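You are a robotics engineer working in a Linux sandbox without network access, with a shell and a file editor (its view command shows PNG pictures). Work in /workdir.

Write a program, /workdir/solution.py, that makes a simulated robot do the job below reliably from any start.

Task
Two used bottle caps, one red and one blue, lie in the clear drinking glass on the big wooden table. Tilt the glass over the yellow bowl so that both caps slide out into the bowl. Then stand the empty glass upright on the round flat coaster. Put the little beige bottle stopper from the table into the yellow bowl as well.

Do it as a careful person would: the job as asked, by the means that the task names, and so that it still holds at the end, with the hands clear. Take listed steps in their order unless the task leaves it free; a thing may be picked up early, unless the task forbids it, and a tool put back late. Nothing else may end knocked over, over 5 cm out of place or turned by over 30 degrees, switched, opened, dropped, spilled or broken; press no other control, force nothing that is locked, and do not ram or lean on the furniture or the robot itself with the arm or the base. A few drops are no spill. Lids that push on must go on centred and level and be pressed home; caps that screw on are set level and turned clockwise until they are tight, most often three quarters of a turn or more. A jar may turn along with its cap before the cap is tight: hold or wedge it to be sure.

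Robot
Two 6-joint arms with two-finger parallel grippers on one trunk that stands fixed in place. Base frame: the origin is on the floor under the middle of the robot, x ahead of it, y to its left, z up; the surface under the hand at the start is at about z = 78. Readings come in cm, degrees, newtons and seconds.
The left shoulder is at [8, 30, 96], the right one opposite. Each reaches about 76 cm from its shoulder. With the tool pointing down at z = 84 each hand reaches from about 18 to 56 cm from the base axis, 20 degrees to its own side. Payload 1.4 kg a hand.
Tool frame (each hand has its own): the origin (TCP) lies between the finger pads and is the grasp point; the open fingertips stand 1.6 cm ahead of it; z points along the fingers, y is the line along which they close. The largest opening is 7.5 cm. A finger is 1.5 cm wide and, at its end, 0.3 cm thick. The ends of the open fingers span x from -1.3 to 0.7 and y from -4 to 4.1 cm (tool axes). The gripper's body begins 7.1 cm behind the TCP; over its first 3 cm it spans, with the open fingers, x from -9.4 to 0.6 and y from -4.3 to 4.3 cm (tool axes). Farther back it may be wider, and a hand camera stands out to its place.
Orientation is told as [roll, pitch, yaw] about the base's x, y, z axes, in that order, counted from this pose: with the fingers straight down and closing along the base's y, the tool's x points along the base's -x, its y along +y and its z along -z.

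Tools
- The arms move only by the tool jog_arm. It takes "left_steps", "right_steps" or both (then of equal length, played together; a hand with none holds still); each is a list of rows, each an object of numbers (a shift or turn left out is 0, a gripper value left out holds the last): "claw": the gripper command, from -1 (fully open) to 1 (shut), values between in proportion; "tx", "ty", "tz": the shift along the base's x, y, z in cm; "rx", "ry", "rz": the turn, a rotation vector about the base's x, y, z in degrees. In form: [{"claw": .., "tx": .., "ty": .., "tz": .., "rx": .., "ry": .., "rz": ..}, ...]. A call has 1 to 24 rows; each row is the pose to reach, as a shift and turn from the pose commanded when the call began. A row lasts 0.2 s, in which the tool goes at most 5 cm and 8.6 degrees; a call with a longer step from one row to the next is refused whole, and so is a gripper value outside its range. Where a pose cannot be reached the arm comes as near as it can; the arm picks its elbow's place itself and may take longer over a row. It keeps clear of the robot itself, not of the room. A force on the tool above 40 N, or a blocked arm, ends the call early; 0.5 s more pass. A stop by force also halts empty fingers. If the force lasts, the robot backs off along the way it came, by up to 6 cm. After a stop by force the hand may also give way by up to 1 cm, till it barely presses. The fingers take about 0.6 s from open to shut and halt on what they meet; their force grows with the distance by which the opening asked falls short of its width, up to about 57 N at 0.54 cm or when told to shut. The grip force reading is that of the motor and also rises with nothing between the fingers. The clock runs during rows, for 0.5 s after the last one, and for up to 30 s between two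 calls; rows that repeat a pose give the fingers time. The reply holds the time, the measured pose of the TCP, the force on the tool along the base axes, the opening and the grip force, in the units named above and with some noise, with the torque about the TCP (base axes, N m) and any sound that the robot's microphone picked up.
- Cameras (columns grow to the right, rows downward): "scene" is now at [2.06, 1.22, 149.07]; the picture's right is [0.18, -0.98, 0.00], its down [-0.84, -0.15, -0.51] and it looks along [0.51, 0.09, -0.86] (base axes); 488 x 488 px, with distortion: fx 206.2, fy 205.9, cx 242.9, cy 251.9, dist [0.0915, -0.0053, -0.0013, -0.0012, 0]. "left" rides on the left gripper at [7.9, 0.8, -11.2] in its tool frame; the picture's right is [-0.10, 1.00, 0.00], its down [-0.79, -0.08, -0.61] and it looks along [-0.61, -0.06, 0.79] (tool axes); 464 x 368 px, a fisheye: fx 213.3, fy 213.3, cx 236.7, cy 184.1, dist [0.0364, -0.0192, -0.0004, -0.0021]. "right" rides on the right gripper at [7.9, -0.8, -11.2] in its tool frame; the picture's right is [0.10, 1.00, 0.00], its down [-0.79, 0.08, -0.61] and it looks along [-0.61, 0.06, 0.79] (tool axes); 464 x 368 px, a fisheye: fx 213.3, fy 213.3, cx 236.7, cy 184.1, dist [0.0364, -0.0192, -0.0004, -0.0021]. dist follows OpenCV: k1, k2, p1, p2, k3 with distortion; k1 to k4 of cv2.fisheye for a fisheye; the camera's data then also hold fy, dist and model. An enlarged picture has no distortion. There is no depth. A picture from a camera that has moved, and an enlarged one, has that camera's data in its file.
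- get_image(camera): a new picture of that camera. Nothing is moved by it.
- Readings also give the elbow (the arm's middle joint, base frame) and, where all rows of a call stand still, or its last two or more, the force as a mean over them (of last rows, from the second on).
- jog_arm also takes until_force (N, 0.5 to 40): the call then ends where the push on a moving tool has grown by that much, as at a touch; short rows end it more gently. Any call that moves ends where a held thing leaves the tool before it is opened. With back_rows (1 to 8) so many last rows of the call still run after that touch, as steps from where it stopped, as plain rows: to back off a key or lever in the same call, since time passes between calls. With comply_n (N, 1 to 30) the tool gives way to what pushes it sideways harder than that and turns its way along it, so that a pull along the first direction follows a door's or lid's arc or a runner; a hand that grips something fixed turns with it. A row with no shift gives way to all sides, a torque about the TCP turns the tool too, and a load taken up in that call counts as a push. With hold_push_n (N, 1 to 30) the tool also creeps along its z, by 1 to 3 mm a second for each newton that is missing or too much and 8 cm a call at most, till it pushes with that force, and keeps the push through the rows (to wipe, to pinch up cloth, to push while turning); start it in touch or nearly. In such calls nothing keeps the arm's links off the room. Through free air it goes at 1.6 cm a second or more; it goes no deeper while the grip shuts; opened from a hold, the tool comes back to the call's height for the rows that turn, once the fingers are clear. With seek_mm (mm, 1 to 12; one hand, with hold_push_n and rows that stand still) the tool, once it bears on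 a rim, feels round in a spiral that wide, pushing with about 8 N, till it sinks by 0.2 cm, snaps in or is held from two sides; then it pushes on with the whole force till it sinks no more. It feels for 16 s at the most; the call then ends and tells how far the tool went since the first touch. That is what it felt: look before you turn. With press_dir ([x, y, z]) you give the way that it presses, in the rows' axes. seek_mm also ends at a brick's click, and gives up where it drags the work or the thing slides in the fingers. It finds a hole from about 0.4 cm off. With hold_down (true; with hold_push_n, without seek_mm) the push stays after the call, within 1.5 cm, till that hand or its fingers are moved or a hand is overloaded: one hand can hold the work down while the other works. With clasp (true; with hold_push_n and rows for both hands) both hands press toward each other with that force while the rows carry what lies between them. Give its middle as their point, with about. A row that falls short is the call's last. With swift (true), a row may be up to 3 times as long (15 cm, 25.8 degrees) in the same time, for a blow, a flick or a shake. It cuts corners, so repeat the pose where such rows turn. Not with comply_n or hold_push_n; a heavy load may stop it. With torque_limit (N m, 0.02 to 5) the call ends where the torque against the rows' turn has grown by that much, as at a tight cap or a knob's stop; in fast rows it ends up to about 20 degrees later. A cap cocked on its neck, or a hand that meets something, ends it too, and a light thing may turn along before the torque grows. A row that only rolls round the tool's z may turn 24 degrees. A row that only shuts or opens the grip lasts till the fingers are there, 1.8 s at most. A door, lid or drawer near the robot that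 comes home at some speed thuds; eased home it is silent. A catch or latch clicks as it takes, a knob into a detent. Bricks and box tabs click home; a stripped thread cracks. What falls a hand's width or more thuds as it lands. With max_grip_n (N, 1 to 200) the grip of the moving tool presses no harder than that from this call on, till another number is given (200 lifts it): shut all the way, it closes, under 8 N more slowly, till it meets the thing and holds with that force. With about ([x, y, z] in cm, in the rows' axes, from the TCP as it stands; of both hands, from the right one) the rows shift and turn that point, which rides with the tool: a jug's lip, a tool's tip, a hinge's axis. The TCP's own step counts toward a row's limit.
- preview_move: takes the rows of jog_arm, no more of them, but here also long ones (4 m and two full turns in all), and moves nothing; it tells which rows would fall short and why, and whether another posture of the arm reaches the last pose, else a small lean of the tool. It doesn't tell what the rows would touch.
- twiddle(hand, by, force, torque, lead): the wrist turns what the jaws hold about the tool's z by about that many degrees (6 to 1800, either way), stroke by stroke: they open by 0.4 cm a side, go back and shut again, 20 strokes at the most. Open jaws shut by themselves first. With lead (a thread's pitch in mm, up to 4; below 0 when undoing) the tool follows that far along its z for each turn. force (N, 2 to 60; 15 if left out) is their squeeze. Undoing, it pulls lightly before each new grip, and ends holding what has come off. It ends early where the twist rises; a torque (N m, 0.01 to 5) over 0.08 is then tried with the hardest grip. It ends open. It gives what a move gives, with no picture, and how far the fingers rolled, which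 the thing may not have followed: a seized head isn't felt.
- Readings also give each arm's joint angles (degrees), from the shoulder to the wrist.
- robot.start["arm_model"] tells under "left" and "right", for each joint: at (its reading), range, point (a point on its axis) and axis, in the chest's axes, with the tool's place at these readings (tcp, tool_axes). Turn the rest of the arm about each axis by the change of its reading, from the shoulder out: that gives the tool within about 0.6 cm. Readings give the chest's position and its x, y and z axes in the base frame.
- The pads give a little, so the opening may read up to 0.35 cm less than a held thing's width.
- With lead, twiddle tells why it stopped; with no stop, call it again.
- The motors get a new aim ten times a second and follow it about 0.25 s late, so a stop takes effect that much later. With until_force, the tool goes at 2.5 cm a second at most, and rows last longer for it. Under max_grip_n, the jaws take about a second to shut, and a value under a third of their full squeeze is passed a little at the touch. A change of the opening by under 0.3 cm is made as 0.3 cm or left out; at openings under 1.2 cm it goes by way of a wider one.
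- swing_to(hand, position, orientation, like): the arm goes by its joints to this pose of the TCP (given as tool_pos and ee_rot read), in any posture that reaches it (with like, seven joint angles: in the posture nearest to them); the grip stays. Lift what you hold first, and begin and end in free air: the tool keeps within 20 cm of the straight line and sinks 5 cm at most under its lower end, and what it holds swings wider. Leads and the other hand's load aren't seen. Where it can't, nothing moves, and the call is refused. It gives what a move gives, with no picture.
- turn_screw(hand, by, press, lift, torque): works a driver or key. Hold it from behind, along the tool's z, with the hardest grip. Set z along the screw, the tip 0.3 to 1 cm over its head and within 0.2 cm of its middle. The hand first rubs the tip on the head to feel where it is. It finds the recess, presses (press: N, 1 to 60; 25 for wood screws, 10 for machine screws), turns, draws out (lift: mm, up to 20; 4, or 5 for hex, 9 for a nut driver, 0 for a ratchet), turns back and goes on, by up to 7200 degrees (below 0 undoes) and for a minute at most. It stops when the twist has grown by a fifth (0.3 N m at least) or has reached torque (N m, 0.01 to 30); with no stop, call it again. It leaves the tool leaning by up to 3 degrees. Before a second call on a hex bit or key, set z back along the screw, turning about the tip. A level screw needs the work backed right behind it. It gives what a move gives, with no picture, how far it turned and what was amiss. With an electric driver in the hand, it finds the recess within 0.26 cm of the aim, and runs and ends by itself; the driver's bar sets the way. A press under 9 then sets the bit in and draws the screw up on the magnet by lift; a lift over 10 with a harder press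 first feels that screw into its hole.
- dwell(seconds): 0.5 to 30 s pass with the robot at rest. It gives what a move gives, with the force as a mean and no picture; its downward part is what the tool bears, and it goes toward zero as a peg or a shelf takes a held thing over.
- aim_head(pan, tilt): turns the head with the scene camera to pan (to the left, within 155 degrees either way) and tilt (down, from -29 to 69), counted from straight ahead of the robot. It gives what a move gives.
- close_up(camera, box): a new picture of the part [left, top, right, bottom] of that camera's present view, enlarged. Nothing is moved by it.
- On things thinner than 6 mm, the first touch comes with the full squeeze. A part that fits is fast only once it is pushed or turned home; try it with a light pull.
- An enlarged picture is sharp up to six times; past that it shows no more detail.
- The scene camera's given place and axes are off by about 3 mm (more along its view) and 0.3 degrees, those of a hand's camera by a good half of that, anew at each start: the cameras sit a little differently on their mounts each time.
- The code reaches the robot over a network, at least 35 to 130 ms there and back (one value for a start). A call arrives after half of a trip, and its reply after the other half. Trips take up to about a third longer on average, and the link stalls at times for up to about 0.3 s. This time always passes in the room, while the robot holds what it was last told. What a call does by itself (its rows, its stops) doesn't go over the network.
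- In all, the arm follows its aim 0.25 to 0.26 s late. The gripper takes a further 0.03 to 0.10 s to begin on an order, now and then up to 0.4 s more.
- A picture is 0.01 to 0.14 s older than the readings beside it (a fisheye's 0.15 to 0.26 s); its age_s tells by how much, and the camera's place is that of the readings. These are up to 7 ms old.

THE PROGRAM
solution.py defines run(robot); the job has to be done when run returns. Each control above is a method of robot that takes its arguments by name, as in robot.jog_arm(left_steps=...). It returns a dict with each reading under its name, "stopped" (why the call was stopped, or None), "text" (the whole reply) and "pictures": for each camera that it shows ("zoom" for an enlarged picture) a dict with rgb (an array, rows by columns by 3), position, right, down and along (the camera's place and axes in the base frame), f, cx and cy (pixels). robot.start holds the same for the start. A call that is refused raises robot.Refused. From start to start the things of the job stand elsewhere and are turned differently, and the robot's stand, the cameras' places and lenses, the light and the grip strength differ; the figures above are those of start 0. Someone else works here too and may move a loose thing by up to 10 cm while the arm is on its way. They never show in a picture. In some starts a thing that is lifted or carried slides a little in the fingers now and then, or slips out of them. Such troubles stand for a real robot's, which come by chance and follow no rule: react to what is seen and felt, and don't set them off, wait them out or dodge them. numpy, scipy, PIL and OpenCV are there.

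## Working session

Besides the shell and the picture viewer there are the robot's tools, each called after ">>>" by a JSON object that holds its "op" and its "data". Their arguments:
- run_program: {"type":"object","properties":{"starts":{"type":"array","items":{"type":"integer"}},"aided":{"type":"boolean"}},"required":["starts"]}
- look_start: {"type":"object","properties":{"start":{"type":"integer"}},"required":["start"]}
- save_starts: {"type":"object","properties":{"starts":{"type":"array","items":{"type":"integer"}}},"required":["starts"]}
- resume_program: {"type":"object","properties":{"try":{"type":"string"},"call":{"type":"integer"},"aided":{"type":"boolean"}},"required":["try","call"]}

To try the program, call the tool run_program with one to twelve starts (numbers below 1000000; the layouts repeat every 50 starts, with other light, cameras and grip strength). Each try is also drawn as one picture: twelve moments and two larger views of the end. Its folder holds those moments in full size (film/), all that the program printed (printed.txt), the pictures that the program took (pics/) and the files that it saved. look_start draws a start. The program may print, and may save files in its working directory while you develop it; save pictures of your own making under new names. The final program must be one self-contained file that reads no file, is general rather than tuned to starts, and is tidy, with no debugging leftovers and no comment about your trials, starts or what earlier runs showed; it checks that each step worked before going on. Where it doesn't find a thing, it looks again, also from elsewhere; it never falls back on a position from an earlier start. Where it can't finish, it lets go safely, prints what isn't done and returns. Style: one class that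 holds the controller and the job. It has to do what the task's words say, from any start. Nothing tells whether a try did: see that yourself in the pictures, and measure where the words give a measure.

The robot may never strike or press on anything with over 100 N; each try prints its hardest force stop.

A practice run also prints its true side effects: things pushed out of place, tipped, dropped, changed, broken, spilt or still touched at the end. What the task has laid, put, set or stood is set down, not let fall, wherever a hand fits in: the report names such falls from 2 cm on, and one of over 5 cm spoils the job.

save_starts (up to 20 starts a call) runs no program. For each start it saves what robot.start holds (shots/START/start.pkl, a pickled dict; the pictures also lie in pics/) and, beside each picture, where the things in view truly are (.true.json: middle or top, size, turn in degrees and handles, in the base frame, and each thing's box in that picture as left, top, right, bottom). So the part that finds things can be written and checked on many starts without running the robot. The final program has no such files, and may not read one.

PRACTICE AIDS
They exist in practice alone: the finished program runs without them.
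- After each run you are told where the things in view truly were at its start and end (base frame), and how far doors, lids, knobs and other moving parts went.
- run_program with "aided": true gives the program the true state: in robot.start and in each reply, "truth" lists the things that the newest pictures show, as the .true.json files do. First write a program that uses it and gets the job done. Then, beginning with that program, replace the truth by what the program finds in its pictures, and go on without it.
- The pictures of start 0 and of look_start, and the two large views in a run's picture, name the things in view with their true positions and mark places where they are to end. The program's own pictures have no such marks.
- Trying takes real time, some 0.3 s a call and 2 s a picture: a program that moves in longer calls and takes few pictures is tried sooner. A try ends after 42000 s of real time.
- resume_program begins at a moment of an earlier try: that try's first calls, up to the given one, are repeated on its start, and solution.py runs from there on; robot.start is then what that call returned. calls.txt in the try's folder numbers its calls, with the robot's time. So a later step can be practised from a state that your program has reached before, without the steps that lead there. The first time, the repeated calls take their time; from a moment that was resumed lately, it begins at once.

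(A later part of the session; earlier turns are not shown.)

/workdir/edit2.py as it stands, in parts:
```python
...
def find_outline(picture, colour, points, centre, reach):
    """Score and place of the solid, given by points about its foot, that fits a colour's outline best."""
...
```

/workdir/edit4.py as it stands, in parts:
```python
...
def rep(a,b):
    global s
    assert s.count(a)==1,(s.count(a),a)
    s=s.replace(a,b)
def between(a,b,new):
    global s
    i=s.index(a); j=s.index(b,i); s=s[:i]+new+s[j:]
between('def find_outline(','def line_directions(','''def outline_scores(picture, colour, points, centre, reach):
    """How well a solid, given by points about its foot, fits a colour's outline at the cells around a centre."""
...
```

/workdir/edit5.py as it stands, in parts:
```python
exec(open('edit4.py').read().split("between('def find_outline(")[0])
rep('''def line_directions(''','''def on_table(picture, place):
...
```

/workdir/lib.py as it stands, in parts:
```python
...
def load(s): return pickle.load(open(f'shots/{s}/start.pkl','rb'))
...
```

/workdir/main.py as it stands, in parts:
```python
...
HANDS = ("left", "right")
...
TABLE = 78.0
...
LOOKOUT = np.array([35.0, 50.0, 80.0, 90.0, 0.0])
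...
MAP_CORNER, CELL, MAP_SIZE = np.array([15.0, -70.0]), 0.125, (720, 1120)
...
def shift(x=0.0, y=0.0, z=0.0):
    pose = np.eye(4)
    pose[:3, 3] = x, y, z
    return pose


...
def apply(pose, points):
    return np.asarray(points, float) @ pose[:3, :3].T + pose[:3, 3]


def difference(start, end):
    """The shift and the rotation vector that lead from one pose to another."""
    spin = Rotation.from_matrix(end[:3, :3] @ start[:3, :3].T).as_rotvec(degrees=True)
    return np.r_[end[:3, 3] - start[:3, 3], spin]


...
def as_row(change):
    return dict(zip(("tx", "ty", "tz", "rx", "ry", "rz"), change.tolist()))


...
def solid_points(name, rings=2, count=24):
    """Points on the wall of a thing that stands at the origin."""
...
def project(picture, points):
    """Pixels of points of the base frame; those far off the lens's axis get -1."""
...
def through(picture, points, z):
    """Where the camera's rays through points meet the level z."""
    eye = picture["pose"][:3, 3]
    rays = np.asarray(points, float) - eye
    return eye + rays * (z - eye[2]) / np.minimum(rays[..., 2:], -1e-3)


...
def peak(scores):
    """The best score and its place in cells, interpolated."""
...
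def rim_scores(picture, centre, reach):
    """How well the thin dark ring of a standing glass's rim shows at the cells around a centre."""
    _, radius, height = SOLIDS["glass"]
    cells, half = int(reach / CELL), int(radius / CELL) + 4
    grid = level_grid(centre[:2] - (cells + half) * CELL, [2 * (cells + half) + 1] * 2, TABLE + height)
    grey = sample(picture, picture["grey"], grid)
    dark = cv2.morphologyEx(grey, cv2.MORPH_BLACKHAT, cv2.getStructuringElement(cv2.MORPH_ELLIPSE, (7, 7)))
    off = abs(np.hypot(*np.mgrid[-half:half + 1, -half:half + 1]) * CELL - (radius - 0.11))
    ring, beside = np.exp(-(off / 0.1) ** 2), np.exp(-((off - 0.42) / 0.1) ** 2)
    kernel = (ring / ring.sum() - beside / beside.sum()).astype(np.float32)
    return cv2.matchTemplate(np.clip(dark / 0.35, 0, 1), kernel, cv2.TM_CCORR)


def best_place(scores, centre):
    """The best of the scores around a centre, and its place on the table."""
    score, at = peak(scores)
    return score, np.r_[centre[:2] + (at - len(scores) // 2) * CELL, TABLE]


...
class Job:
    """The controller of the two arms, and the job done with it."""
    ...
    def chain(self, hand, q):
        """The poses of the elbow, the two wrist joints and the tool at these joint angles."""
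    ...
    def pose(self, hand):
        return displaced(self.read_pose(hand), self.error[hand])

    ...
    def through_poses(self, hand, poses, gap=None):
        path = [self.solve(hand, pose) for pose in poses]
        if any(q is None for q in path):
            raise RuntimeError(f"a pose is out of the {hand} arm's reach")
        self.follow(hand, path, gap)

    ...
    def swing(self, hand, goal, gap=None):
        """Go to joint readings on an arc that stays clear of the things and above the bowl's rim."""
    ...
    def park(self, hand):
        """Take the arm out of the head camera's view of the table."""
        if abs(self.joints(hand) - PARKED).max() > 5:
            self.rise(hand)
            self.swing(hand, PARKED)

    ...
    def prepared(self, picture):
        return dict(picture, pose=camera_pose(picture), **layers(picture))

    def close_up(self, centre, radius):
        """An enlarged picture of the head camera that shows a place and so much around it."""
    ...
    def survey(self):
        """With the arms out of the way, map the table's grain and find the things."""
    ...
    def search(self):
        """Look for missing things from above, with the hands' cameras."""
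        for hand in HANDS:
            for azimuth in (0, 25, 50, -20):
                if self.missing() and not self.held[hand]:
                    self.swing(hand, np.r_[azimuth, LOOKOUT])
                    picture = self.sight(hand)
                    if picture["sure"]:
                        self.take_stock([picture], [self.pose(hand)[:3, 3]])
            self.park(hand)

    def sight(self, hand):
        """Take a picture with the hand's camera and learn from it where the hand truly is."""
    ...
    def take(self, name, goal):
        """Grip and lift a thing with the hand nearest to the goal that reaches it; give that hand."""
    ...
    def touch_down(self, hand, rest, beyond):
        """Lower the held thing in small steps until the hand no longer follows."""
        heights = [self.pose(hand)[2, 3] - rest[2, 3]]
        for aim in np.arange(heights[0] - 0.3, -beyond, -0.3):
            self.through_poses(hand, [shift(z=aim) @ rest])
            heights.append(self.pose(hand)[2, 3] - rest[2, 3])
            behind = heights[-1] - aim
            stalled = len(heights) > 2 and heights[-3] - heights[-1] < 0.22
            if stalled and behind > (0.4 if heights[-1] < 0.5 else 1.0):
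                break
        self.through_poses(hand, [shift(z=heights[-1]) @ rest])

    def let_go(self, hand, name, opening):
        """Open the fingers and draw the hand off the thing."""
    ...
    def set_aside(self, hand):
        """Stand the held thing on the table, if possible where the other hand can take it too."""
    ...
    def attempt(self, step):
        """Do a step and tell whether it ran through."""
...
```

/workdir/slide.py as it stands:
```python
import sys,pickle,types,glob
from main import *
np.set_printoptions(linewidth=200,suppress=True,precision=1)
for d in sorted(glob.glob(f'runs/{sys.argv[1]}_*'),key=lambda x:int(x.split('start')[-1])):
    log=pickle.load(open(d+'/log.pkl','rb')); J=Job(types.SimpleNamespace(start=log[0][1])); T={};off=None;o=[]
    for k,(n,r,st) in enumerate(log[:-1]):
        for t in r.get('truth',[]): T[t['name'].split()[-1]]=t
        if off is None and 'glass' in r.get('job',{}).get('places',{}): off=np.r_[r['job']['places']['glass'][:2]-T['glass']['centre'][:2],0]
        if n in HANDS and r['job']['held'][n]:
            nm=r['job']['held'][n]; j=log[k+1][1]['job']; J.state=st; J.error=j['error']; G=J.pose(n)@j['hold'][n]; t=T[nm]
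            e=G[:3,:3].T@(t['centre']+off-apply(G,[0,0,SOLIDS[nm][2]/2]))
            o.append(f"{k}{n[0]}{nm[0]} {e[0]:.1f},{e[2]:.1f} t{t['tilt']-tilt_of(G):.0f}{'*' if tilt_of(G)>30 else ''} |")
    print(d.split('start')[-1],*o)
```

View /workdir/v/m1.png

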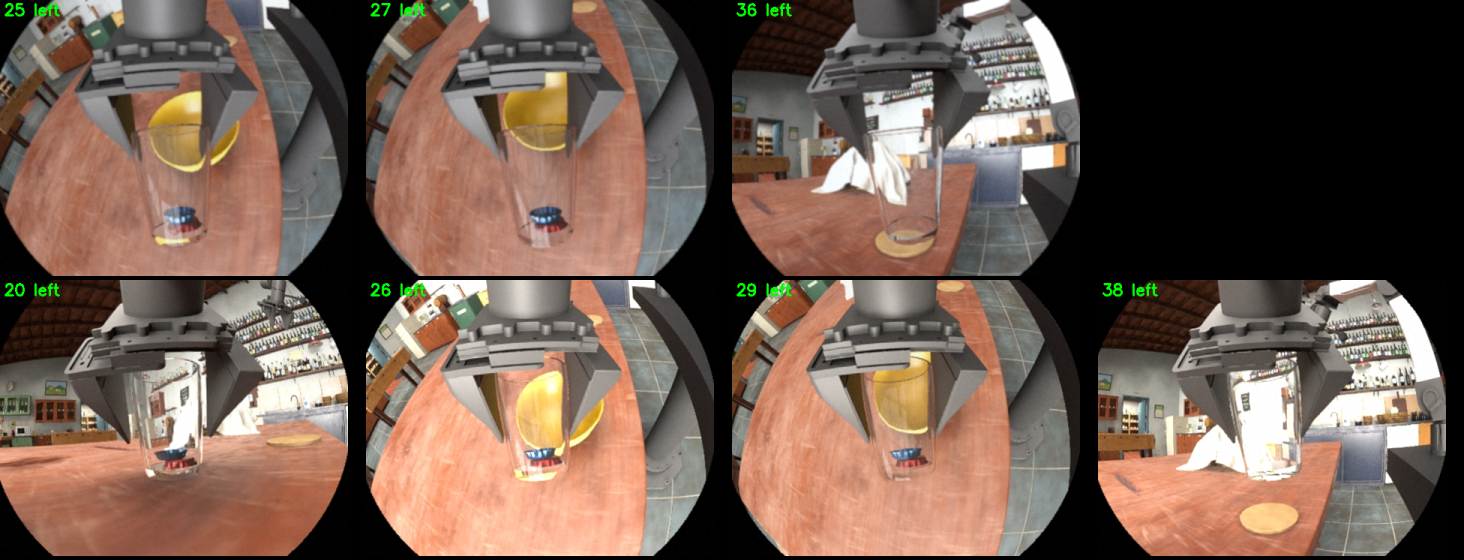

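```bash
cd /workdir && cat > edit6.py <<'E'
exec(open('edit4.py').read().split("between('def find_outline(")[0])
rep('''                break
        self.through_poses(hand, [shift(z=heights[-1]) @ rest])
''','''                break
''')
rep('''[2 * (cells + half) + 1] * 2, TABLE + height)''','''[2 * (cells + half) + 1] * 2, centre[2] + height)''')
rep('''    """The best of the scores around a centre, and its place on the table."""
    score, at = peak(scores)
    return score, np.r_[centre[:2] + (at - len(scores) // 2) * CELL, TABLE]
''','''    """The best of the scores around a centre, and its place on the centre's level."""
    score, at = peak(scores)
    return score, centre + [*(at - len(scores) // 2) * CELL, 0]
''')
rep('''[self.pose(hand)[:3, 3]])''','''[np.r_[self.pose(hand)[:2, 3], TABLE]])''')
open('main.py','w').write(s)
E
python edit6.py; cat > scen_lift.py <<'E'

_take=Job.take
def _t(self,name,goal):
    h=_take(self,name,goal)
    if name=='glass':
        self.sight(h); self.close_up(apply(self.pose(h)@self.hold[h],[0,0,7]),10)
    return h
Job.take=_t
def _run(self):
    self.survey(); self.emptied=True
    h=self.take('glass','bowl'); self.set_aside(h); self.survey(); h=self.take('glass','coaster'); self.set_aside(h)
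Job.run=_run
E
cat main.py scen_lift.py devwrap.py > solution.py
```

```text
(no output)
```

>>> {"op": "run_program", "data": {"starts": [24,20,16,102,104,105,106,108,109,110,111,113], "aided": true}}

```text
start 24: the program ran to its end; ended at 101 s after 80 calls; force stops 0; side effects: none; picture: runs/013_start24/film.png
truly, at the start (base frame, cm): ribbed glass middle [46.0, 0.0, 82.7], turned 90.0 degrees; enamel bowl middle [42.5, 24.3, 81.1], turned -101.0 degrees; cork coaster middle [37.9, -18.5, 78.3], turned 2.0 degrees; cork middle [41.5, 13.2, 79.9], turned 5.0 degrees; bread cloth middle [76.1, -51.9, 86.2], its own corners [[102.3, -61.4, 78.1], [83.9, -27.1, 78.1], [51.1, -41.7, 78.1], [68.3, -76.3, 78.1]], 56% lying open; bread basket middle [76.0, -52.0, 82.6], turned 90.0 degrees
truly, at the end (base frame, cm): ribbed glass middle [49.9, -0.6, 82.7], turned 94.0 degrees; enamel bowl middle [42.5, 24.3, 81.1], turned -101.0 degrees; cork coaster middle [37.9, -18.5, 78.3], turned 2.0 degrees; cork middle [41.5, 13.2, 79.9], turned 5.0 degrees

start 20: the program ran to its end; ended at 106 s after 85 calls; force stops 0; side effects: none; picture: runs/013_start20/film.png
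truly, at the start (base frame, cm): ribbed glass middle [56.0, -5.0, 82.7], turned 90.0 degrees; enamel bowl middle [67.7, 27.0, 81.1], turned 9.0 degrees; cork coaster middle [52.2, -35.0, 78.3], turned -8.0 degrees; cork middle [48.3, 14.6, 79.9], turned 82.0 degrees
truly, at the end (base frame, cm): ribbed glass middle [50.4, 0.0, 82.7], turned 87.0 degrees; enamel bowl middle [67.7, 27.0, 81.1], turned 9.0 degrees; cork coaster middle [52.2, -35.0, 78.3], turned -8.0 degrees; cork middle [48.3, 14.6, 79.9], turned 82.0 degrees

start 16: the program ran to its end; ended at 111 s after 86 calls; force stops 0; side effects: none; picture: runs/013_start16/film.png
truly, at the start (base frame, cm): ribbed glass middle [46.0, -5.0, 82.7], turned 90.0 degrees; enamel bowl middle [61.1, 8.0, 81.1], turned -145.0 degrees; cork coaster middle [58.2, -19.4, 78.3], turned -158.0 degrees; cork middle [43.3, 2.0, 79.9], turned -119.0 degrees
truly, at the end (base frame, cm): ribbed glass middle [51.2, -6.2, 82.7], turned 158.0 degrees; enamel bowl middle [61.1, 8.0, 81.1], turned -145.0 degrees; cork coaster middle [58.2, -19.4, 78.3], turned -158.0 degrees; cork middle [43.3, 2.0, 79.9], turned -119.0 degrees

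start 102: the program ran to its end; ended at 102 s after 80 calls; force stops 0; side effects: none; picture: runs/013_start102/film.png
truly, at the start (base frame, cm): ribbed glass middle [51.0, -5.0, 82.7], turned 90.0 degrees; enamel bowl middle [59.6, 27.6, 81.1], turned -115.0 degrees; cork coaster middle [47.9, -37.6, 78.3], turned 51.0 degrees; cork middle [53.0, 4.3, 79.9], turned -37.0 degrees
truly, at the end (base frame, cm): ribbed glass middle [44.9, 0.2, 82.7], turned 75.0 degrees; enamel bowl middle [59.6, 27.6, 81.1], turned -115.0 degrees; cork coaster middle [47.9, -37.6, 78.3], turned 51.0 degrees; cork middle [53.0, 4.3, 79.9], turned -37.0 degrees

start 104: the program ran to its end; ended at 100 s after 81 calls; force stops 0; side effects: none; picture: runs/013_start104/film.png
truly, at the start (base frame, cm): ribbed glass middle [56.0, 0.0, 82.7], turned 90.0 degrees; enamel bowl middle [60.8, 15.8, 81.1], turned -15.0 degrees; cork coaster middle [52.3, -29.8, 78.3], turned 49.0 degrees; cork middle [48.7, 15.4, 79.9], turned 12.0 degrees
truly, at the end (base frame, cm): ribbed glass middle [50.8, -0.7, 82.7], turned 74.0 degrees; enamel bowl middle [60.8, 15.8, 81.1], turned -15.0 degrees; cork coaster middle [52.3, -29.8, 78.3], turned 49.0 degrees; cork middle [48.7, 15.4, 79.9], turned 12.0 degrees

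start 105: the program ran to its end; ended at 106 s after 82 calls; force stops 0; side effects: none; picture: runs/013_start105/film.png
truly, at the start (base frame, cm): ribbed glass middle [51.0, 0.0, 82.7], turned 90.0 degrees; enamel bowl middle [66.5, 22.0, 81.1], turned -76.0 degrees; cork coaster middle [43.5, -31.2, 78.3], turned 115.0 degrees; cork middle [40.6, 16.1, 79.9], turned 83.0 degrees
truly, at the end (base frame, cm): ribbed glass middle [50.3, 0.0, 82.7], turned 90.0 degrees; enamel bowl middle [66.5, 22.0, 81.1], turned -76.0 degrees; cork coaster middle [43.5, -31.2, 78.3], turned 115.0 degrees; cork middle [40.6, 16.1, 79.9], turned 83.0 degrees

start 106: the program ran to its end; ended at 101 s after 80 calls; force stops 0; side effects: none; picture: runs/013_start106/film.png
truly, at the start (base frame, cm): ribbed glass middle [51.0, 5.0, 82.7], turned 90.0 degrees; enamel bowl middle [59.1, 19.5, 81.1], turned -110.0 degrees; cork coaster middle [50.0, -7.4, 78.3], turned 18.0 degrees; cork middle [42.4, 8.6, 79.9], turned -79.0 degrees
truly, at the end (base frame, cm): ribbed glass middle [59.1, 3.1, 82.7], turned 122.0 degrees; enamel bowl middle [59.1, 19.5, 81.1], turned -110.0 degrees; cork coaster middle [50.0, -7.4, 78.3], turned 18.0 degrees; cork middle [42.4, 8.6, 79.9], turned -79.0 degrees

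start 108: the program ran to its end; ended at 106 s after 83 calls; force stops 0; side effects: none; picture: runs/013_start108/film.png
truly, at the start (base frame, cm): ribbed glass middle [51.0, -5.0, 82.7], turned 90.0 degrees; enamel bowl middle [65.6, 17.4, 81.1], turned 139.0 degrees; cork coaster middle [61.8, -17.0, 78.3], turned -107.0 degrees; cork middle [43.7, 7.5, 79.9], turned -99.0 degrees
truly, at the end (base frame, cm): ribbed glass middle [51.0, -0.1, 82.7], turned 127.0 degrees; enamel bowl middle [65.6, 17.4, 81.1], turned 139.0 degrees; cork coaster middle [61.8, -17.0, 78.3], turned -107.0 degrees; cork middle [43.7, 7.5, 79.9], turned -99.0 degrees

start 109: the program ran to its end; ended at 108 s after 82 calls; force stops 0; side effects: none; picture: runs/013_start109/film.png
truly, at the start (base frame, cm): ribbed glass middle [56.0, -5.0, 82.7], turned 90.0 degrees; enamel bowl middle [50.6, 11.5, 81.1], turned 20.0 degrees; cork coaster middle [68.9, -21.8, 78.3], turned 85.0 degrees; cork middle [46.7, -7.0, 79.9], turned 8.0 degrees
truly, at the end (base frame, cm): ribbed glass middle [59.6, -2.6, 82.7], turned 37.0 degrees; enamel bowl middle [50.6, 11.5, 81.1], turned 20.0 degrees; cork coaster middle [68.9, -21.8, 78.3], turned 85.0 degrees; cork middle [46.7, -7.0, 79.9], turned 8.0 degrees

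start 110: the program ran to its end; ended at 107 s after 81 calls; force stops 0; side effects: none; picture: runs/013_start110/film.png
truly, at the start (base frame, cm): ribbed glass middle [51.0, 0.0, 82.7], turned 90.0 degrees; enamel bowl middle [49.4, 20.2, 81.1], turned -2.0 degrees; cork coaster middle [60.1, -14.4, 78.3], turned 63.0 degrees; cork middle [55.0, 9.7, 79.9], turned -136.0 degrees
truly, at the end (base frame, cm): ribbed glass middle [50.0, 0.0, 82.7], turned 90.0 degrees; enamel bowl middle [49.4, 20.2, 81.1], turned -2.0 degrees; cork coaster middle [60.1, -14.4, 78.3], turned 63.0 degrees; cork middle [55.0, 9.7, 79.9], turned -136.0 degrees

start 111: the program ran to its end; ended at 110 s after 85 calls; force stops 0; side effects: none; picture: runs/013_start111/film.png
truly, at the start (base frame, cm): ribbed glass middle [51.0, 0.0, 82.7], turned 90.0 degrees; enamel bowl middle [61.9, 33.2, 81.1], turned -6.0 degrees; cork coaster middle [43.9, -30.1, 78.3], turned 35.0 degrees; cork middle [43.8, -4.5, 79.9], turned -179.0 degrees
truly, at the end (base frame, cm): ribbed glass middle [50.6, 3.5, 82.7], turned 130.0 degrees; enamel bowl middle [61.9, 33.2, 81.1], turned -6.0 degrees; cork coaster middle [43.9, -30.1, 78.3], turned 35.0 degrees; cork middle [43.8, -4.5, 79.9], turned -179.0 degrees

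start 113: the program ran to its end; ended at 34 s after 26 calls; force stops 0; side effects: glass tipped; picture: runs/013_start113/film.png
truly, at the start (base frame, cm): ribbed glass middle [51.0, 0.0, 82.7], turned 90.0 degrees; enamel bowl middle [57.5, 31.1, 81.1], turned 45.0 degrees; cork coaster middle [43.8, -32.0, 78.3], turned 76.0 degrees; cork middle [43.8, 0.1, 79.9], turned 119.0 degrees
truly, at the end (base frame, cm): ribbed glass middle [48.0, 9.5, 80.9], turned 65.0 degrees; enamel bowl middle [57.5, 31.1, 81.1], turned 45.0 degrees; used crown cap middle [44.8, 14.4, 78.7], turned 60.0 degrees; cork coaster middle [43.8, -32.0, 78.3], turned 76.0 degrees; cork middle [43.8, 0.1, 79.9], turned 119.0 degrees
RuntimeError: the glass slipped out of the left hand
```

```bash
cd /workdir && cat > t36.py <<'E'
import sys,pickle,types,glob
from main import *
np.set_printoptions(linewidth=200,suppress=True,precision=1)
d,a,b=sys.argv[1],int(sys.argv[2]),int(sys.argv[3])
log=pickle.load(open(f'runs/{d}/log.pkl','rb')); print(d); h=sys.argv[4] if len(sys.argv)>4 else 'left'
for k in range(a,min(b,len(log))):
    n,r,st=log[k]; T=[t for t in r.get('truth',[]) if 'glass' in t['name'] or 'cap' in t['name']]
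    print('  ',k,n,r.get('time'),r.get(h+'_tool_pos'),r.get(h+'_ee_rot'),r.get(h+'_finger_gap'),r.get(h+'_finger_force'),r.get(h+'_ft_force'),[(t['centre'],t.get('tilt')) for t in T], r['job']['hold'][h][:3,3],r.get('stopped'))
print(log[min(b,len(log))-1][1]['text'][:400])
E
python t36.py 013_start113 18 30; ls runs/013_start113/film; python slide.py 013 | cut -c1-250
```

```text
013_start113
   18 jog_arm 24.0 [47.14, 0.42, 82.88] [2.5, -54.8, -1.7] 7.5 0.0 [-2.5, 2.3, 1.7] [([51.0, 0.0, 82.7], 0)] [0. 0. 0.] None
   19 jog_arm 25.9 [50.64, 0.41, 81.86] [2.4, -54.7, -1.5] 7.5 0.0 [-3.4, 3.4, 0.9] [([51.0, 0.0, 82.7], 0)] [0. 0. 0.] None
   20 left None None None None None None [([51.0, 0.0, 82.7], 0)] [0. 0. 0.] None
   21 jog_arm 27.1 [51.05, 0.34, 82.03] [1.8, -54.9, -0.9] 7.5 0.0 [-4.1, 2.8, 1.4] [([51.0, 0.0, 82.7], 0)] [0. 0. 0.] None
   22 jog_arm 28.6 [51.06, 0.31, 82.03] [1.9, -54.8, -1.1] 6.32 36.0 [-3.1, 2.0, 0.7] [([51.0, 0.0, 82.7], 0)] [0. 0. 0.] None
   23 jog_arm 31.0 [51.29, 0.36, 90.81] [1.5, -54.8, -0.8] 6.32 35.4 [1.4, -1.3, -3.5] [([51.2, -0.1, 91.3], 0)] [3.6 0.  2.6] None
   24 left None None None None None None [([51.2, -0.1, 91.3], 0)] [3.6 0.  2.6] None
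   25 close_up None None None None None None [([51.2, -0.1, 91.3], 0)] [3.6 0.  2.6] None
   26 jog_arm 33.5 [52.05, 2.42, 93.7] [-0.7, -53.0, -14.1] 3.52 0.0 [0.0, -0.1, -0.7] [([48.0, 9.5, 80.9], 85)] [3.6 0.  2.6] stopped in row 5 (left hand): the held thing left the tool; the commanded pose is now the measured one
time: 33.5
left_tool_pos: [52.05, 2.42, 93.7]
left_ee_rot: [-0.7, -53.0, -14.1]
left_ft_force: [0.0, -0.1, -0.7]
left_torque: [0.02, 0.02, 0.0]
left_finger_gap: 3.52
left_finger_force: 0.0
left_joint angles: [34.7, 26.5, 0.0, 95.3, 6.9, 105.7, 12.7]
left_elbow: [17.3, 22.19, 119.58]
right_tool_pos: [37.37, -52.21, 117.97]
right_ee_rot: [0.0, -50.5, -35.5]
right_ft_force: [0.9, -0.3, 1.2]
right_tor
00_0s.png
01_8s.png
02_8s.png
03_9s.png
04_9s.png
05_17s.png
06_17s.png
07_22s.png
08_22s.png
09_29s.png
10_29s.png
11_34s.png
16 23lg -0.1,0.1 t1 | 26lg 0.0,0.0 t0 | 28lg 0.1,0.2 t0 | 66rg 0.1,0.1 t2 | 69rg 0.1,0.1 t2 | 71rg 0.1,0.1 t2 |
20 24lg 0.1,0.2 t-0 | 27lg 0.0,0.2 t1 | 29lg 0.1,0.2 t2 | 65rg 0.1,0.1 t2 | 68rg 0.0,0.1 t2 | 70rg 0.0,0.2 t2 |
24 23lg -0.0,0.1 t1 | 26lg 0.1,0.1 t2 | 28lg 0.1,0.1 t2 | 63rg -0.5,-1.6 t9 | 66rg -0.5,-1.7 t8 | 68rg -0.4,-1.7 t8 |
102 23lg -0.5,-1.1 t7 | 26lg -0.6,-1.1 t6 | 28lg -0.5,-1.2 t7 | 62rg 0.1,0.1 t0 | 65rg -0.0,0.1 t1 | 67rg 0.1,0.1 t1 |
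104 24lg 0.1,0.0 t1 | 27lg 0.1,0.1 t0 | 29lg -0.2,0.2 t2 | 63rg 0.0,0.0 t-1 | 66rg 0.1,0.0 t0 | 68rg 0.3,0.0 t3 |
105 23lg 0.0,0.0 t1 | 26lg 0.1,0.1 t-0 | 28lg -0.0,0.1 t1 | 65rg 0.1,0.0 t-0 | 68rg 0.0,-0.0 t-0 | 70rg 0.0,0.0 t1 |
106 23lg 0.1,-0.1 t-0 | 26lg 0.1,0.0 t0 | 28lg 0.0,0.1 t-0 | 63rg -0.1,0.1 t-1 | 66rg -0.2,0.1 t-0 | 68rg -0.1,0.1 t-0 |
108 24lg 0.0,0.1 t1 | 27lg 0.1,0.1 t-0 | 29lg 0.2,0.1 t1 | 65rg 0.1,0.1 t0 | 68rg 0.0,0.0 t-0 | 70rg 0.1,-0.0 t-0 |
109 26lg -0.2,-3.2 t6 | 29lg -0.3,-3.2 t6 | 31lg -0.1,-3.2 t4 | 65rg 0.2,-1.5 t3 | 68rg 0.2,-1.5 t3 | 70rg 0.0,-1.5 t2 |
110 23lg 0.2,-0.1 t-0 | 26lg 0.2,-0.0 t-0 | 28lg 0.1,0.1 t-0 | 63rg -0.1,-0.0 t-0 | 66rg 0.1,0.1 t1 | 68rg -0.0,0.1 t-0 |
111 26lg -0.1,0.2 t-0 | 29lg -0.2,0.2 t-0 | 31lg -0.2,0.1 t-0 | 66rg 0.1,0.1 t1 | 69rg 0.1,0.2 t1 | 71rg 0.1,0.1 t1 |
113 24lg 0.1,0.2 t-0 |
```

View /workdir/runs/013_start113/film.png

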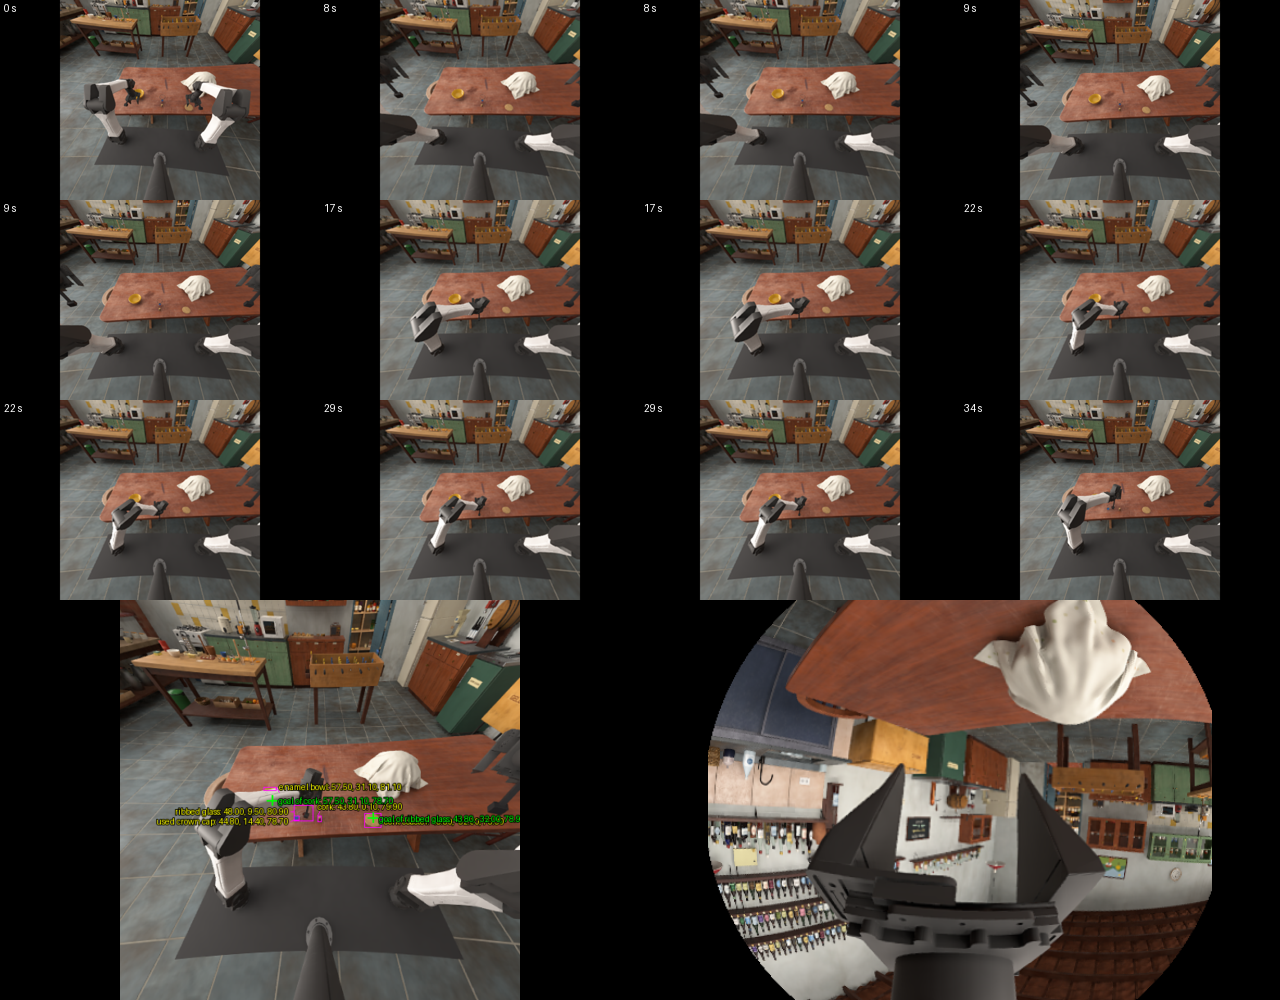

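```bash
cd /workdir && cat > t37.py <<'E'
import sys,pickle,types,glob,time
from main import *
from PIL import Image
np.set_printoptions(linewidth=220,suppress=True,precision=2)
ims=[]
for d in sorted(glob.glob('runs/013_*'),key=lambda x:int(x.split('start')[-1])):
    log=pickle.load(open(d+'/log.pkl','rb')); J=Job(types.SimpleNamespace(start=log[0][1])); tag=d.split('start')[-1]
    for k,(n,r,st) in enumerate(log):
        if n=='close_up' and log[k-1][0] in HANDS and r['job']['held'][log[k-1][0]]:
            h=log[k-1][0]; J.state=st; J.error=r['job']['error']; p=J.prepared(r['pictures']['zoom']); G=J.pose(h)@r['job']['hold'][h]
            rim=apply(G,[0,0,9.3]); foot=rim-[0,0,9.3]
            fs=[best_place(rim_scores(p,foot-[0,0,dz],5),foot-[0,0,dz]) for dz in (0,2,4)]
            s,pl=max(fs,key=lambda f:f[0]); off=through(p,pl+[0,0,9.3],rim[2])-rim
            print(tag,k,h,np.array([f[0] for f in fs]),off)
            im=p['rgb'].copy()
            for q in project(p,apply(G,solid_points('glass',2,20))[20:]): cv2.circle(im,tuple(int(x) for x in q),2,(0,255,0),-1)
            cv2.putText(im,f'{tag}{h[0]} {s:.2f}',(5,40),0,1.3,(0,255,0),3); ims.append(cv2.resize(im,(240,240),interpolation=cv2.INTER_AREA))
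while len(ims)%6: ims.append(ims[0]*0)
Image.fromarray(np.vstack([np.hstack(ims[i:i+6]) for i in range(0,len(ims),6)])).save('v/m1.png')
E
python t37.py
```

```text
16 24 left [0.34 0.39 0.37] [ 0.13 -0.06  0.  ]
16 67 right [0.16 0.15 0.21] [-5.85  1.16  0.  ]
20 25 left [0.2  0.22 0.19] [-0.07  2.84  0.  ]
20 66 right [0.17 0.16 0.18] [ 0.04 -1.27  0.  ]
24 24 left [0.15 0.17 0.18] [-0.97  1.56  0.  ]
24 64 right [0.15 0.16 0.16] [0.05 0.21 0.  ]
102 24 left [0.18 0.18 0.15] [-3.86  0.86  0.  ]
102 63 right [0.15 0.18 0.2 ] [-0.69 -1.8   0.  ]
104 25 left [0.18 0.17 0.17] [-2.05  1.66  0.  ]
104 64 right [0.14 0.16 0.19] [-0.34 -1.37  0.  ]
105 24 left [0.16 0.19 0.17] [-6.   -0.31  0.  ]
105 66 right [0.15 0.16 0.19] [-0.16 -1.1   0.  ]
106 24 left [0.17 0.17 0.16] [-0.94  3.9  -0.  ]
106 64 right [0.17 0.17 0.14] [-4.41 -2.48  0.  ]
108 25 left [0.17 0.19 0.18] [-1.62  2.98  0.  ]
108 66 right [0.16 0.16 0.17] [-0.77 -1.35  0.  ]
109 27 left [0.   0.15 0.14] [-5.02  1.28  0.  ]
109 66 right [0.25 0.25 0.19] [-1.66  0.13  0.  ]
110 24 left [0.17 0.   0.16] [-0.88  3.13  0.  ]
110 64 right [0.16 0.17 0.18] [-6.    0.21  0.  ]
111 27 left [0.31 0.31 0.29] [-0.01 -0.04  0.  ]
111 67 right [0.17 0.16 0.17] [-1.74 -4.1   0.  ]
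113 25 left [0.   0.   0.13] [-6.86 -1.01  0.  ]
```

View /workdir/v/m1.png

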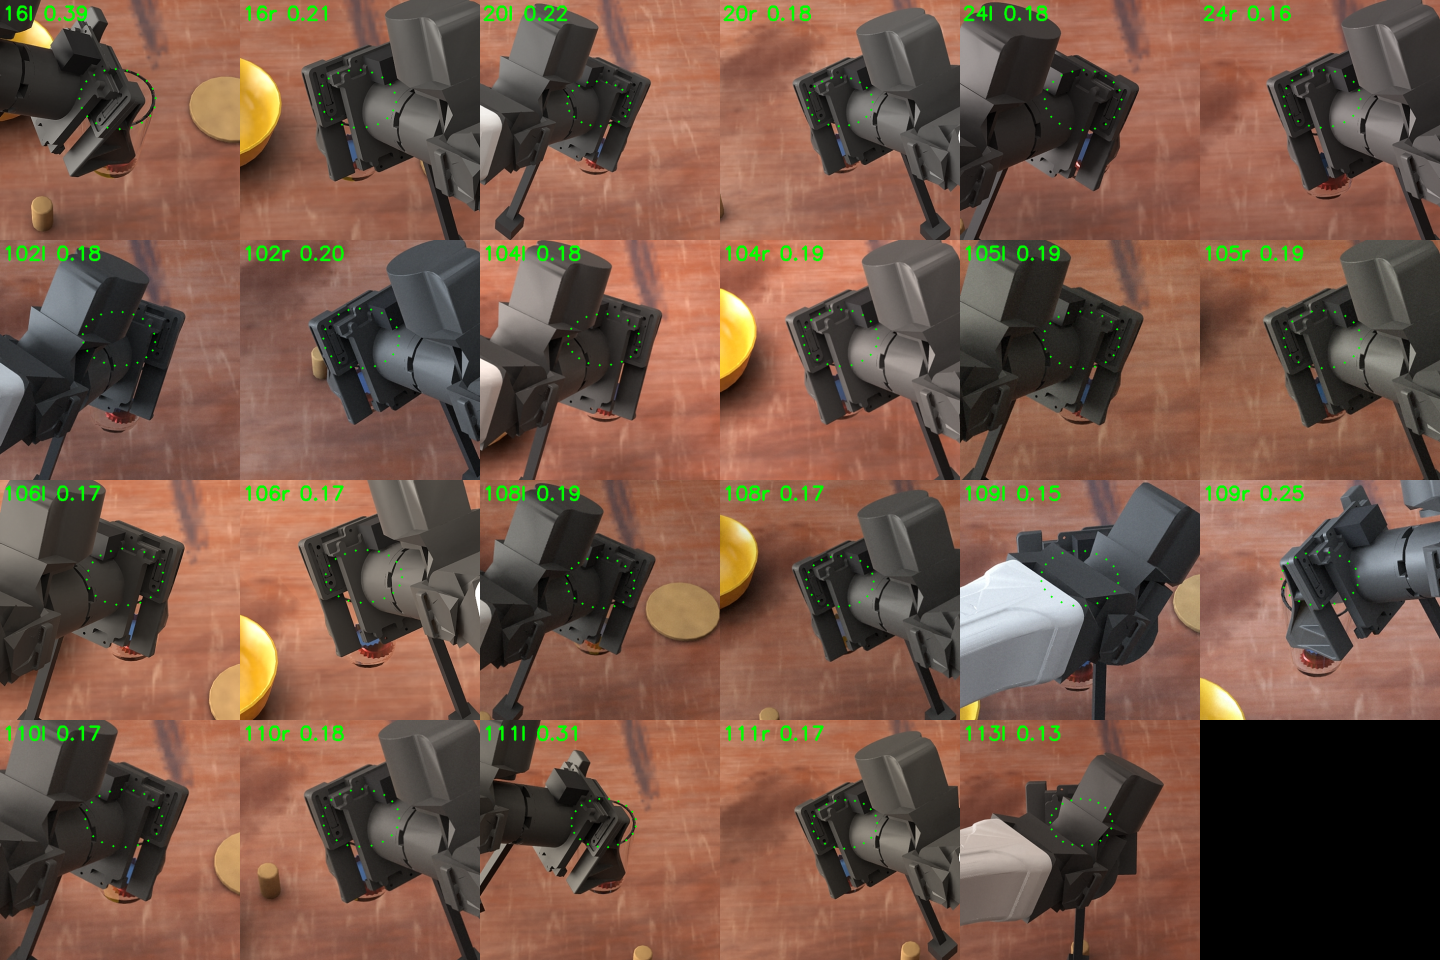

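```bash
cd /workdir && cat > scen_drop.py <<'E'

_pour=Job.pour; _jog=Job.jog
def _p(self,hand):
    if not hasattr(self,'_armed'): self._armed=1
    return _pour(self,hand)
def _j(self,hand,commands,gap=None,**o):
    if getattr(self,'_armed',0)==1:
        self._armed=2
        n=3+int(abs(self.places['bowl'][1])*7)%5
        start=self.chain(hand,self.command[hand])[3]
        rows=[as_row(difference(start,self.chain(hand,q)[3])) for q in commands[:n+2]]
        for r in rows[n-1:]: r['claw']=-1.0
        self.robot.jog_arm(**{hand+'_steps':rows}); self.command[hand]=commands[len(rows)-1]
        return _jog(self,hand,[self.command[hand]]*3,0.0)
    return _jog(self,hand,commands,gap,**o)
Job.pour=_p; Job.jog=_j
E
cat > scen_stop.py <<'E'
def _run(self):
    self.survey(); self.attempt(self.empty_glass); self.attempt(self.free_hands); self.search=lambda:None; self.survey()
    for h in HANDS:
        for az in (25,):
            self.swing(h,np.r_[az,LOOKOUT]); self.sight(h)
        self.park(h)
    self.survey()
Job.run=_run
E
cat main.py scen_drop.py scen_stop.py devwrap.py > solution.py
```

```text
(no output)
```

>>> {"op": "run_program", "data": {"starts": [150,151,152,153,154,155,156,158,160,162,163,164], "aided": true}}

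```text
start 150: the program ran to its end; ended at 67 s after 41 calls; force stops 0; side effects: glass tipped; glass was dropped, not set down; picture: runs/014_start150/film.png
truly, at the start (base frame, cm): ribbed glass middle [51.0, 0.0, 82.7], turned 90.0 degrees; enamel bowl middle [59.2, 20.1, 81.1], turned 83.0 degrees; cork coaster middle [63.5, -20.1, 78.3], turned 62.0 degrees; cork middle [44.3, 19.3, 79.9], turned -72.0 degrees
truly, at the end (base frame, cm): ribbed glass middle [49.3, 8.2, 80.9], turned 31.0 degrees; enamel bowl middle [59.2, 20.1, 81.1], turned 83.0 degrees; used crown cap middle [46.0, 13.9, 78.3], turned -13.0 degrees; used crown cap middle [54.2, 29.3, 78.3], turned -22.0 degrees; cork coaster middle [63.5, -20.1, 78.3], turned 62.0 degrees; cork middle [44.3, 19.3, 79.9], turned -72.0 degrees
Mishap: the glass slipped out of the left hand

start 151: the program ran to its end; ended at 70 s after 41 calls; force stops 0; side effects: glass tipped; old crown on the floor; glass was dropped, not set down; picture: runs/014_start151/film.png
truly, at the start (base frame, cm): ribbed glass middle [51.0, 0.0, 82.7], turned 90.0 degrees; enamel bowl middle [59.5, 30.0, 81.1], turned 97.0 degrees; cork coaster middle [56.7, -14.9, 78.3], turned -83.0 degrees; cork middle [44.8, 3.5, 79.9], turned -66.0 degrees
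truly, at the end (base frame, cm): ribbed glass middle [43.4, -3.8, 80.9], turned 121.0 degrees; enamel bowl middle [59.5, 30.0, 81.1], turned 97.0 degrees; used crown cap middle [40.8, -31.5, 0.3], turned 106.0 degrees; cork coaster middle [56.7, -14.9, 78.3], turned -83.0 degrees; cork middle [44.8, 3.5, 79.9], turned -66.0 degrees
Mishap: the glass slipped out of the left hand

start 152: the program ran to its end; ended at 66 s after 40 calls; force stops 0; side effects: glass tipped; old crown on the floor; picture: runs/014_start152/film.png
truly, at the start (base frame, cm): ribbed glass middle [51.0, -5.0, 82.7], turned 90.0 degrees; enamel bowl middle [59.6, 27.6, 81.1], turned -115.0 degrees; cork coaster middle [47.9, -37.6, 78.3], turned 51.0 degrees; cork middle [53.0, 4.3, 79.9], turned -37.0 degrees
truly, at the end (base frame, cm): ribbed glass middle [44.2, 0.5, 80.9], turned 61.0 degrees; enamel bowl middle [59.6, 27.6, 81.1], turned -115.0 degrees; used crown cap middle [38.6, 3.6, 78.3], turned 26.0 degrees; cork coaster middle [47.9, -37.6, 78.3], turned 51.0 degrees; cork middle [53.0, 4.3, 79.9], turned -37.0 degrees
Mishap: the glass slipped out of the left hand

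start 153: the program ran to its end; ended at 69 s after 42 calls; force stops 0; side effects: glass tipped; glass was dropped, not set down; picture: runs/014_start153/film.png
truly, at the start (base frame, cm): ribbed glass middle [51.0, 0.0, 82.7], turned 90.0 degrees; enamel bowl middle [52.3, 22.7, 81.1], turned -50.0 degrees; cork coaster middle [49.6, -17.6, 78.3], turned 108.0 degrees; cork middle [42.5, 6.0, 79.9], turned -156.0 degrees
truly, at the end (base frame, cm): ribbed glass middle [48.5, -7.0, 80.9], turned 153.0 degrees; enamel bowl middle [52.3, 22.7, 81.1], turned -50.0 degrees; used crown cap middle [47.2, -13.2, 78.8], turned -154.0 degrees; cork coaster middle [49.6, -17.6, 78.3], turned 108.0 degrees; cork middle [42.5, 6.0, 79.9], turned -156.0 degrees
Mishap: the glass slipped out of the left hand

start 154: the program ran to its end; ended at 70 s after 41 calls; force stops 0; side effects: glass tipped; old crown on the floor; picture: runs/014_start154/film.png
truly, at the start (base frame, cm): ribbed glass middle [56.0, 0.0, 82.7], turned 90.0 degrees; enamel bowl middle [60.8, 15.8, 81.1], turned -15.0 degrees; cork coaster middle [52.3, -29.8, 78.3], turned 49.0 degrees; cork middle [48.7, 15.4, 79.9], turned 12.0 degrees
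truly, at the end (base frame, cm): ribbed glass middle [48.7, 5.1, 80.9], turned 44.0 degrees; enamel bowl middle [60.9, 15.9, 81.1], turned -15.0 degrees; used crown cap middle [46.8, 7.3, 78.9], turned 26.0 degrees; used crown cap middle [22.4, 3.8, 0.3], turned -78.0 degrees; cork coaster middle [52.3, -29.8, 78.3], turned 49.0 degrees; cork middle [48.7, 15.4, 79.9], turned 12.0 degrees
Mishap: the glass slipped out of the left hand

start 155: the program ran to its end; ended at 66 s after 40 calls; force stops 0; side effects: glass tipped; glass was dropped, not set down; picture: runs/014_start155/film.png
truly, at the start (base frame, cm): ribbed glass middle [51.0, 0.0, 82.7], turned 90.0 degrees; enamel bowl middle [66.5, 22.0, 81.1], turned -76.0 degrees; cork coaster middle [43.5, -31.2, 78.3], turned 115.0 degrees; cork middle [40.6, 16.1, 79.9], turned 83.0 degrees
truly, at the end (base frame, cm): ribbed glass middle [52.9, 10.0, 80.9], turned 169.0 degrees; enamel bowl middle [66.5, 22.0, 81.1], turned -76.0 degrees; used crown cap middle [55.2, 26.0, 78.3], turned -47.0 degrees; cork coaster middle [43.5, -31.2, 78.3], turned 115.0 degrees; cork middle [40.6, 16.1, 79.9], turned 83.0 degrees
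Mishap: the glass slipped out of the left hand

start 156: the program ran to its end; ended at 66 s after 39 calls; force stops 0; side effects: glass tipped; glass was dropped, not set down; picture: runs/014_start156/film.png
truly, at the start (base frame, cm): ribbed glass middle [51.0, 5.0, 82.7], turned 90.0 degrees; enamel bowl middle [59.1, 19.5, 81.1], turned -110.0 degrees; cork coaster middle [50.0, -7.4, 78.3], turned 18.0 degrees; cork middle [42.4, 8.6, 79.9], turned -79.0 degrees
truly, at the end (base frame, cm): ribbed glass middle [47.4, 12.3, 80.9], turned 38.0 degrees; enamel bowl middle [59.1, 19.5, 81.1], turned -110.0 degrees; used crown cap middle [43.9, 20.6, 78.3], turned -111.0 degrees; cork coaster middle [50.0, -7.4, 78.3], turned 18.0 degrees; cork middle [42.4, 8.6, 79.9], turned -79.0 degrees
Mishap: the glass slipped out of the left hand

start 158: the program ran to its end; ended at 69 s after 41 calls; force stops 0; side effects: glass tipped; glass was dropped, not set down; picture: runs/014_start158/film.png
truly, at the start (base frame, cm): ribbed glass middle [51.0, -5.0, 82.7], turned 90.0 degrees; enamel bowl middle [65.6, 17.4, 81.1], turned 139.0 degrees; cork coaster middle [61.8, -17.0, 78.3], turned -107.0 degrees; cork middle [43.7, 7.5, 79.9], turned -99.0 degrees
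truly, at the end (base frame, cm): ribbed glass middle [54.4, 5.3, 80.9], turned -3.0 degrees; enamel bowl middle [65.6, 17.4, 81.1], turned 139.0 degrees; used crown cap middle [52.7, 43.3, 78.3], turned -122.0 degrees; cork coaster middle [61.8, -17.0, 78.3], turned -107.0 degrees; cork middle [43.7, 7.5, 79.9], turned -99.0 degrees
Mishap: the glass slipped out of the left hand

start 160: the program ran to its end; ended at 69 s after 40 calls; force stops 0; side effects: glass tipped; glass was dropped, not set down; picture: runs/014_start160/film.png
truly, at the start (base frame, cm): ribbed glass middle [51.0, 0.0, 82.7], turned 90.0 degrees; enamel bowl middle [49.4, 20.2, 81.1], turned -2.0 degrees; cork coaster middle [60.1, -14.4, 78.3], turned 63.0 degrees; cork middle [55.0, 9.7, 79.9], turned -136.0 degrees
truly, at the end (base frame, cm): ribbed glass middle [43.3, 9.1, 80.9], turned 50.0 degrees; enamel bowl middle [49.4, 20.2, 81.1], turned -2.0 degrees; used crown cap middle [41.5, 17.4, 78.3], turned -164.0 degrees; used crown cap middle [38.5, 29.8, 78.3], turned 110.0 degrees; cork coaster middle [60.1, -14.4, 78.3], turned 63.0 degrees; cork middle [55.0, 9.7, 79.9], turned -136.0 degrees
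Mishap: the glass slipped out of the left hand

start 162: the program ran to its end; ended at 69 s after 40 calls; force stops 0; side effects: glass tipped; glass was dropped, not set down; picture: runs/014_start162/film.png
truly, at the start (base frame, cm): ribbed glass middle [56.0, 0.0, 82.7], turned 90.0 degrees; enamel bowl middle [62.6, 15.6, 81.1], turned -128.0 degrees; cork coaster middle [64.0, -10.4, 78.3], turned 88.0 degrees; cork middle [49.0, 1.8, 79.9], turned 87.0 degrees
truly, at the end (base frame, cm): ribbed glass middle [54.9, -9.7, 80.9], turned 161.0 degrees; enamel bowl middle [62.6, 15.6, 81.1], turned -128.0 degrees; used crown cap middle [54.0, -14.7, 78.6], turned -172.0 degrees; cork coaster middle [64.0, -10.4, 78.3], turned 88.0 degrees; cork middle [49.0, 1.8, 79.9], turned 87.0 degrees
Mishap: the glass slipped out of the left hand

start 163: the program ran to its end; ended at 68 s after 42 calls; force stops 0; side effects: glass tipped; cork on the floor; glass was dropped, not set down; picture: runs/014_start163/film.png
truly, at the start (base frame, cm): ribbed glass middle [51.0, 0.0, 82.7], turned 90.0 degrees; enamel bowl middle [57.5, 31.1, 81.1], turned 45.0 degrees; cork coaster middle [43.8, -32.0, 78.3], turned 76.0 degrees; cork middle [43.8, 0.1, 79.9], turned 119.0 degrees
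truly, at the end (base frame, cm): ribbed glass middle [43.5, 1.3, 80.9], turned 73.0 degrees; enamel bowl middle [57.5, 31.1, 81.1], turned 45.0 degrees; used crown cap middle [37.7, 3.1, 78.5], turned -131.0 degrees; cork coaster middle [43.8, -32.0, 78.3], turned 76.0 degrees; cork middle [39.3, -42.5, 1.1], turned -106.0 degrees
Mishap: the glass slipped out of the left hand

start 164: the program ran to its end; ended at 68 s after 41 calls; force stops 0; side effects: glass tipped; old crown on the floor; glass was dropped, not set down; picture: runs/014_start164/film.png
truly, at the start (base frame, cm): ribbed glass middle [56.0, 5.0, 82.7], turned 90.0 degrees; enamel bowl middle [59.6, 34.5, 81.1], turned 144.0 degrees; cork coaster middle [55.1, -13.4, 78.3], turned -13.0 degrees; cork middle [58.2, 14.9, 79.9], turned -87.0 degrees
truly, at the end (base frame, cm): ribbed glass middle [50.4, 14.3, 80.9], turned 57.0 degrees; enamel bowl middle [59.6, 34.5, 81.1], turned 144.0 degrees; cork coaster middle [55.1, -13.4, 78.3], turned -13.0 degrees; cork middle [58.2, 14.9, 79.9], turned -87.0 degrees
Mishap: the glass slipped out of the left hand
```

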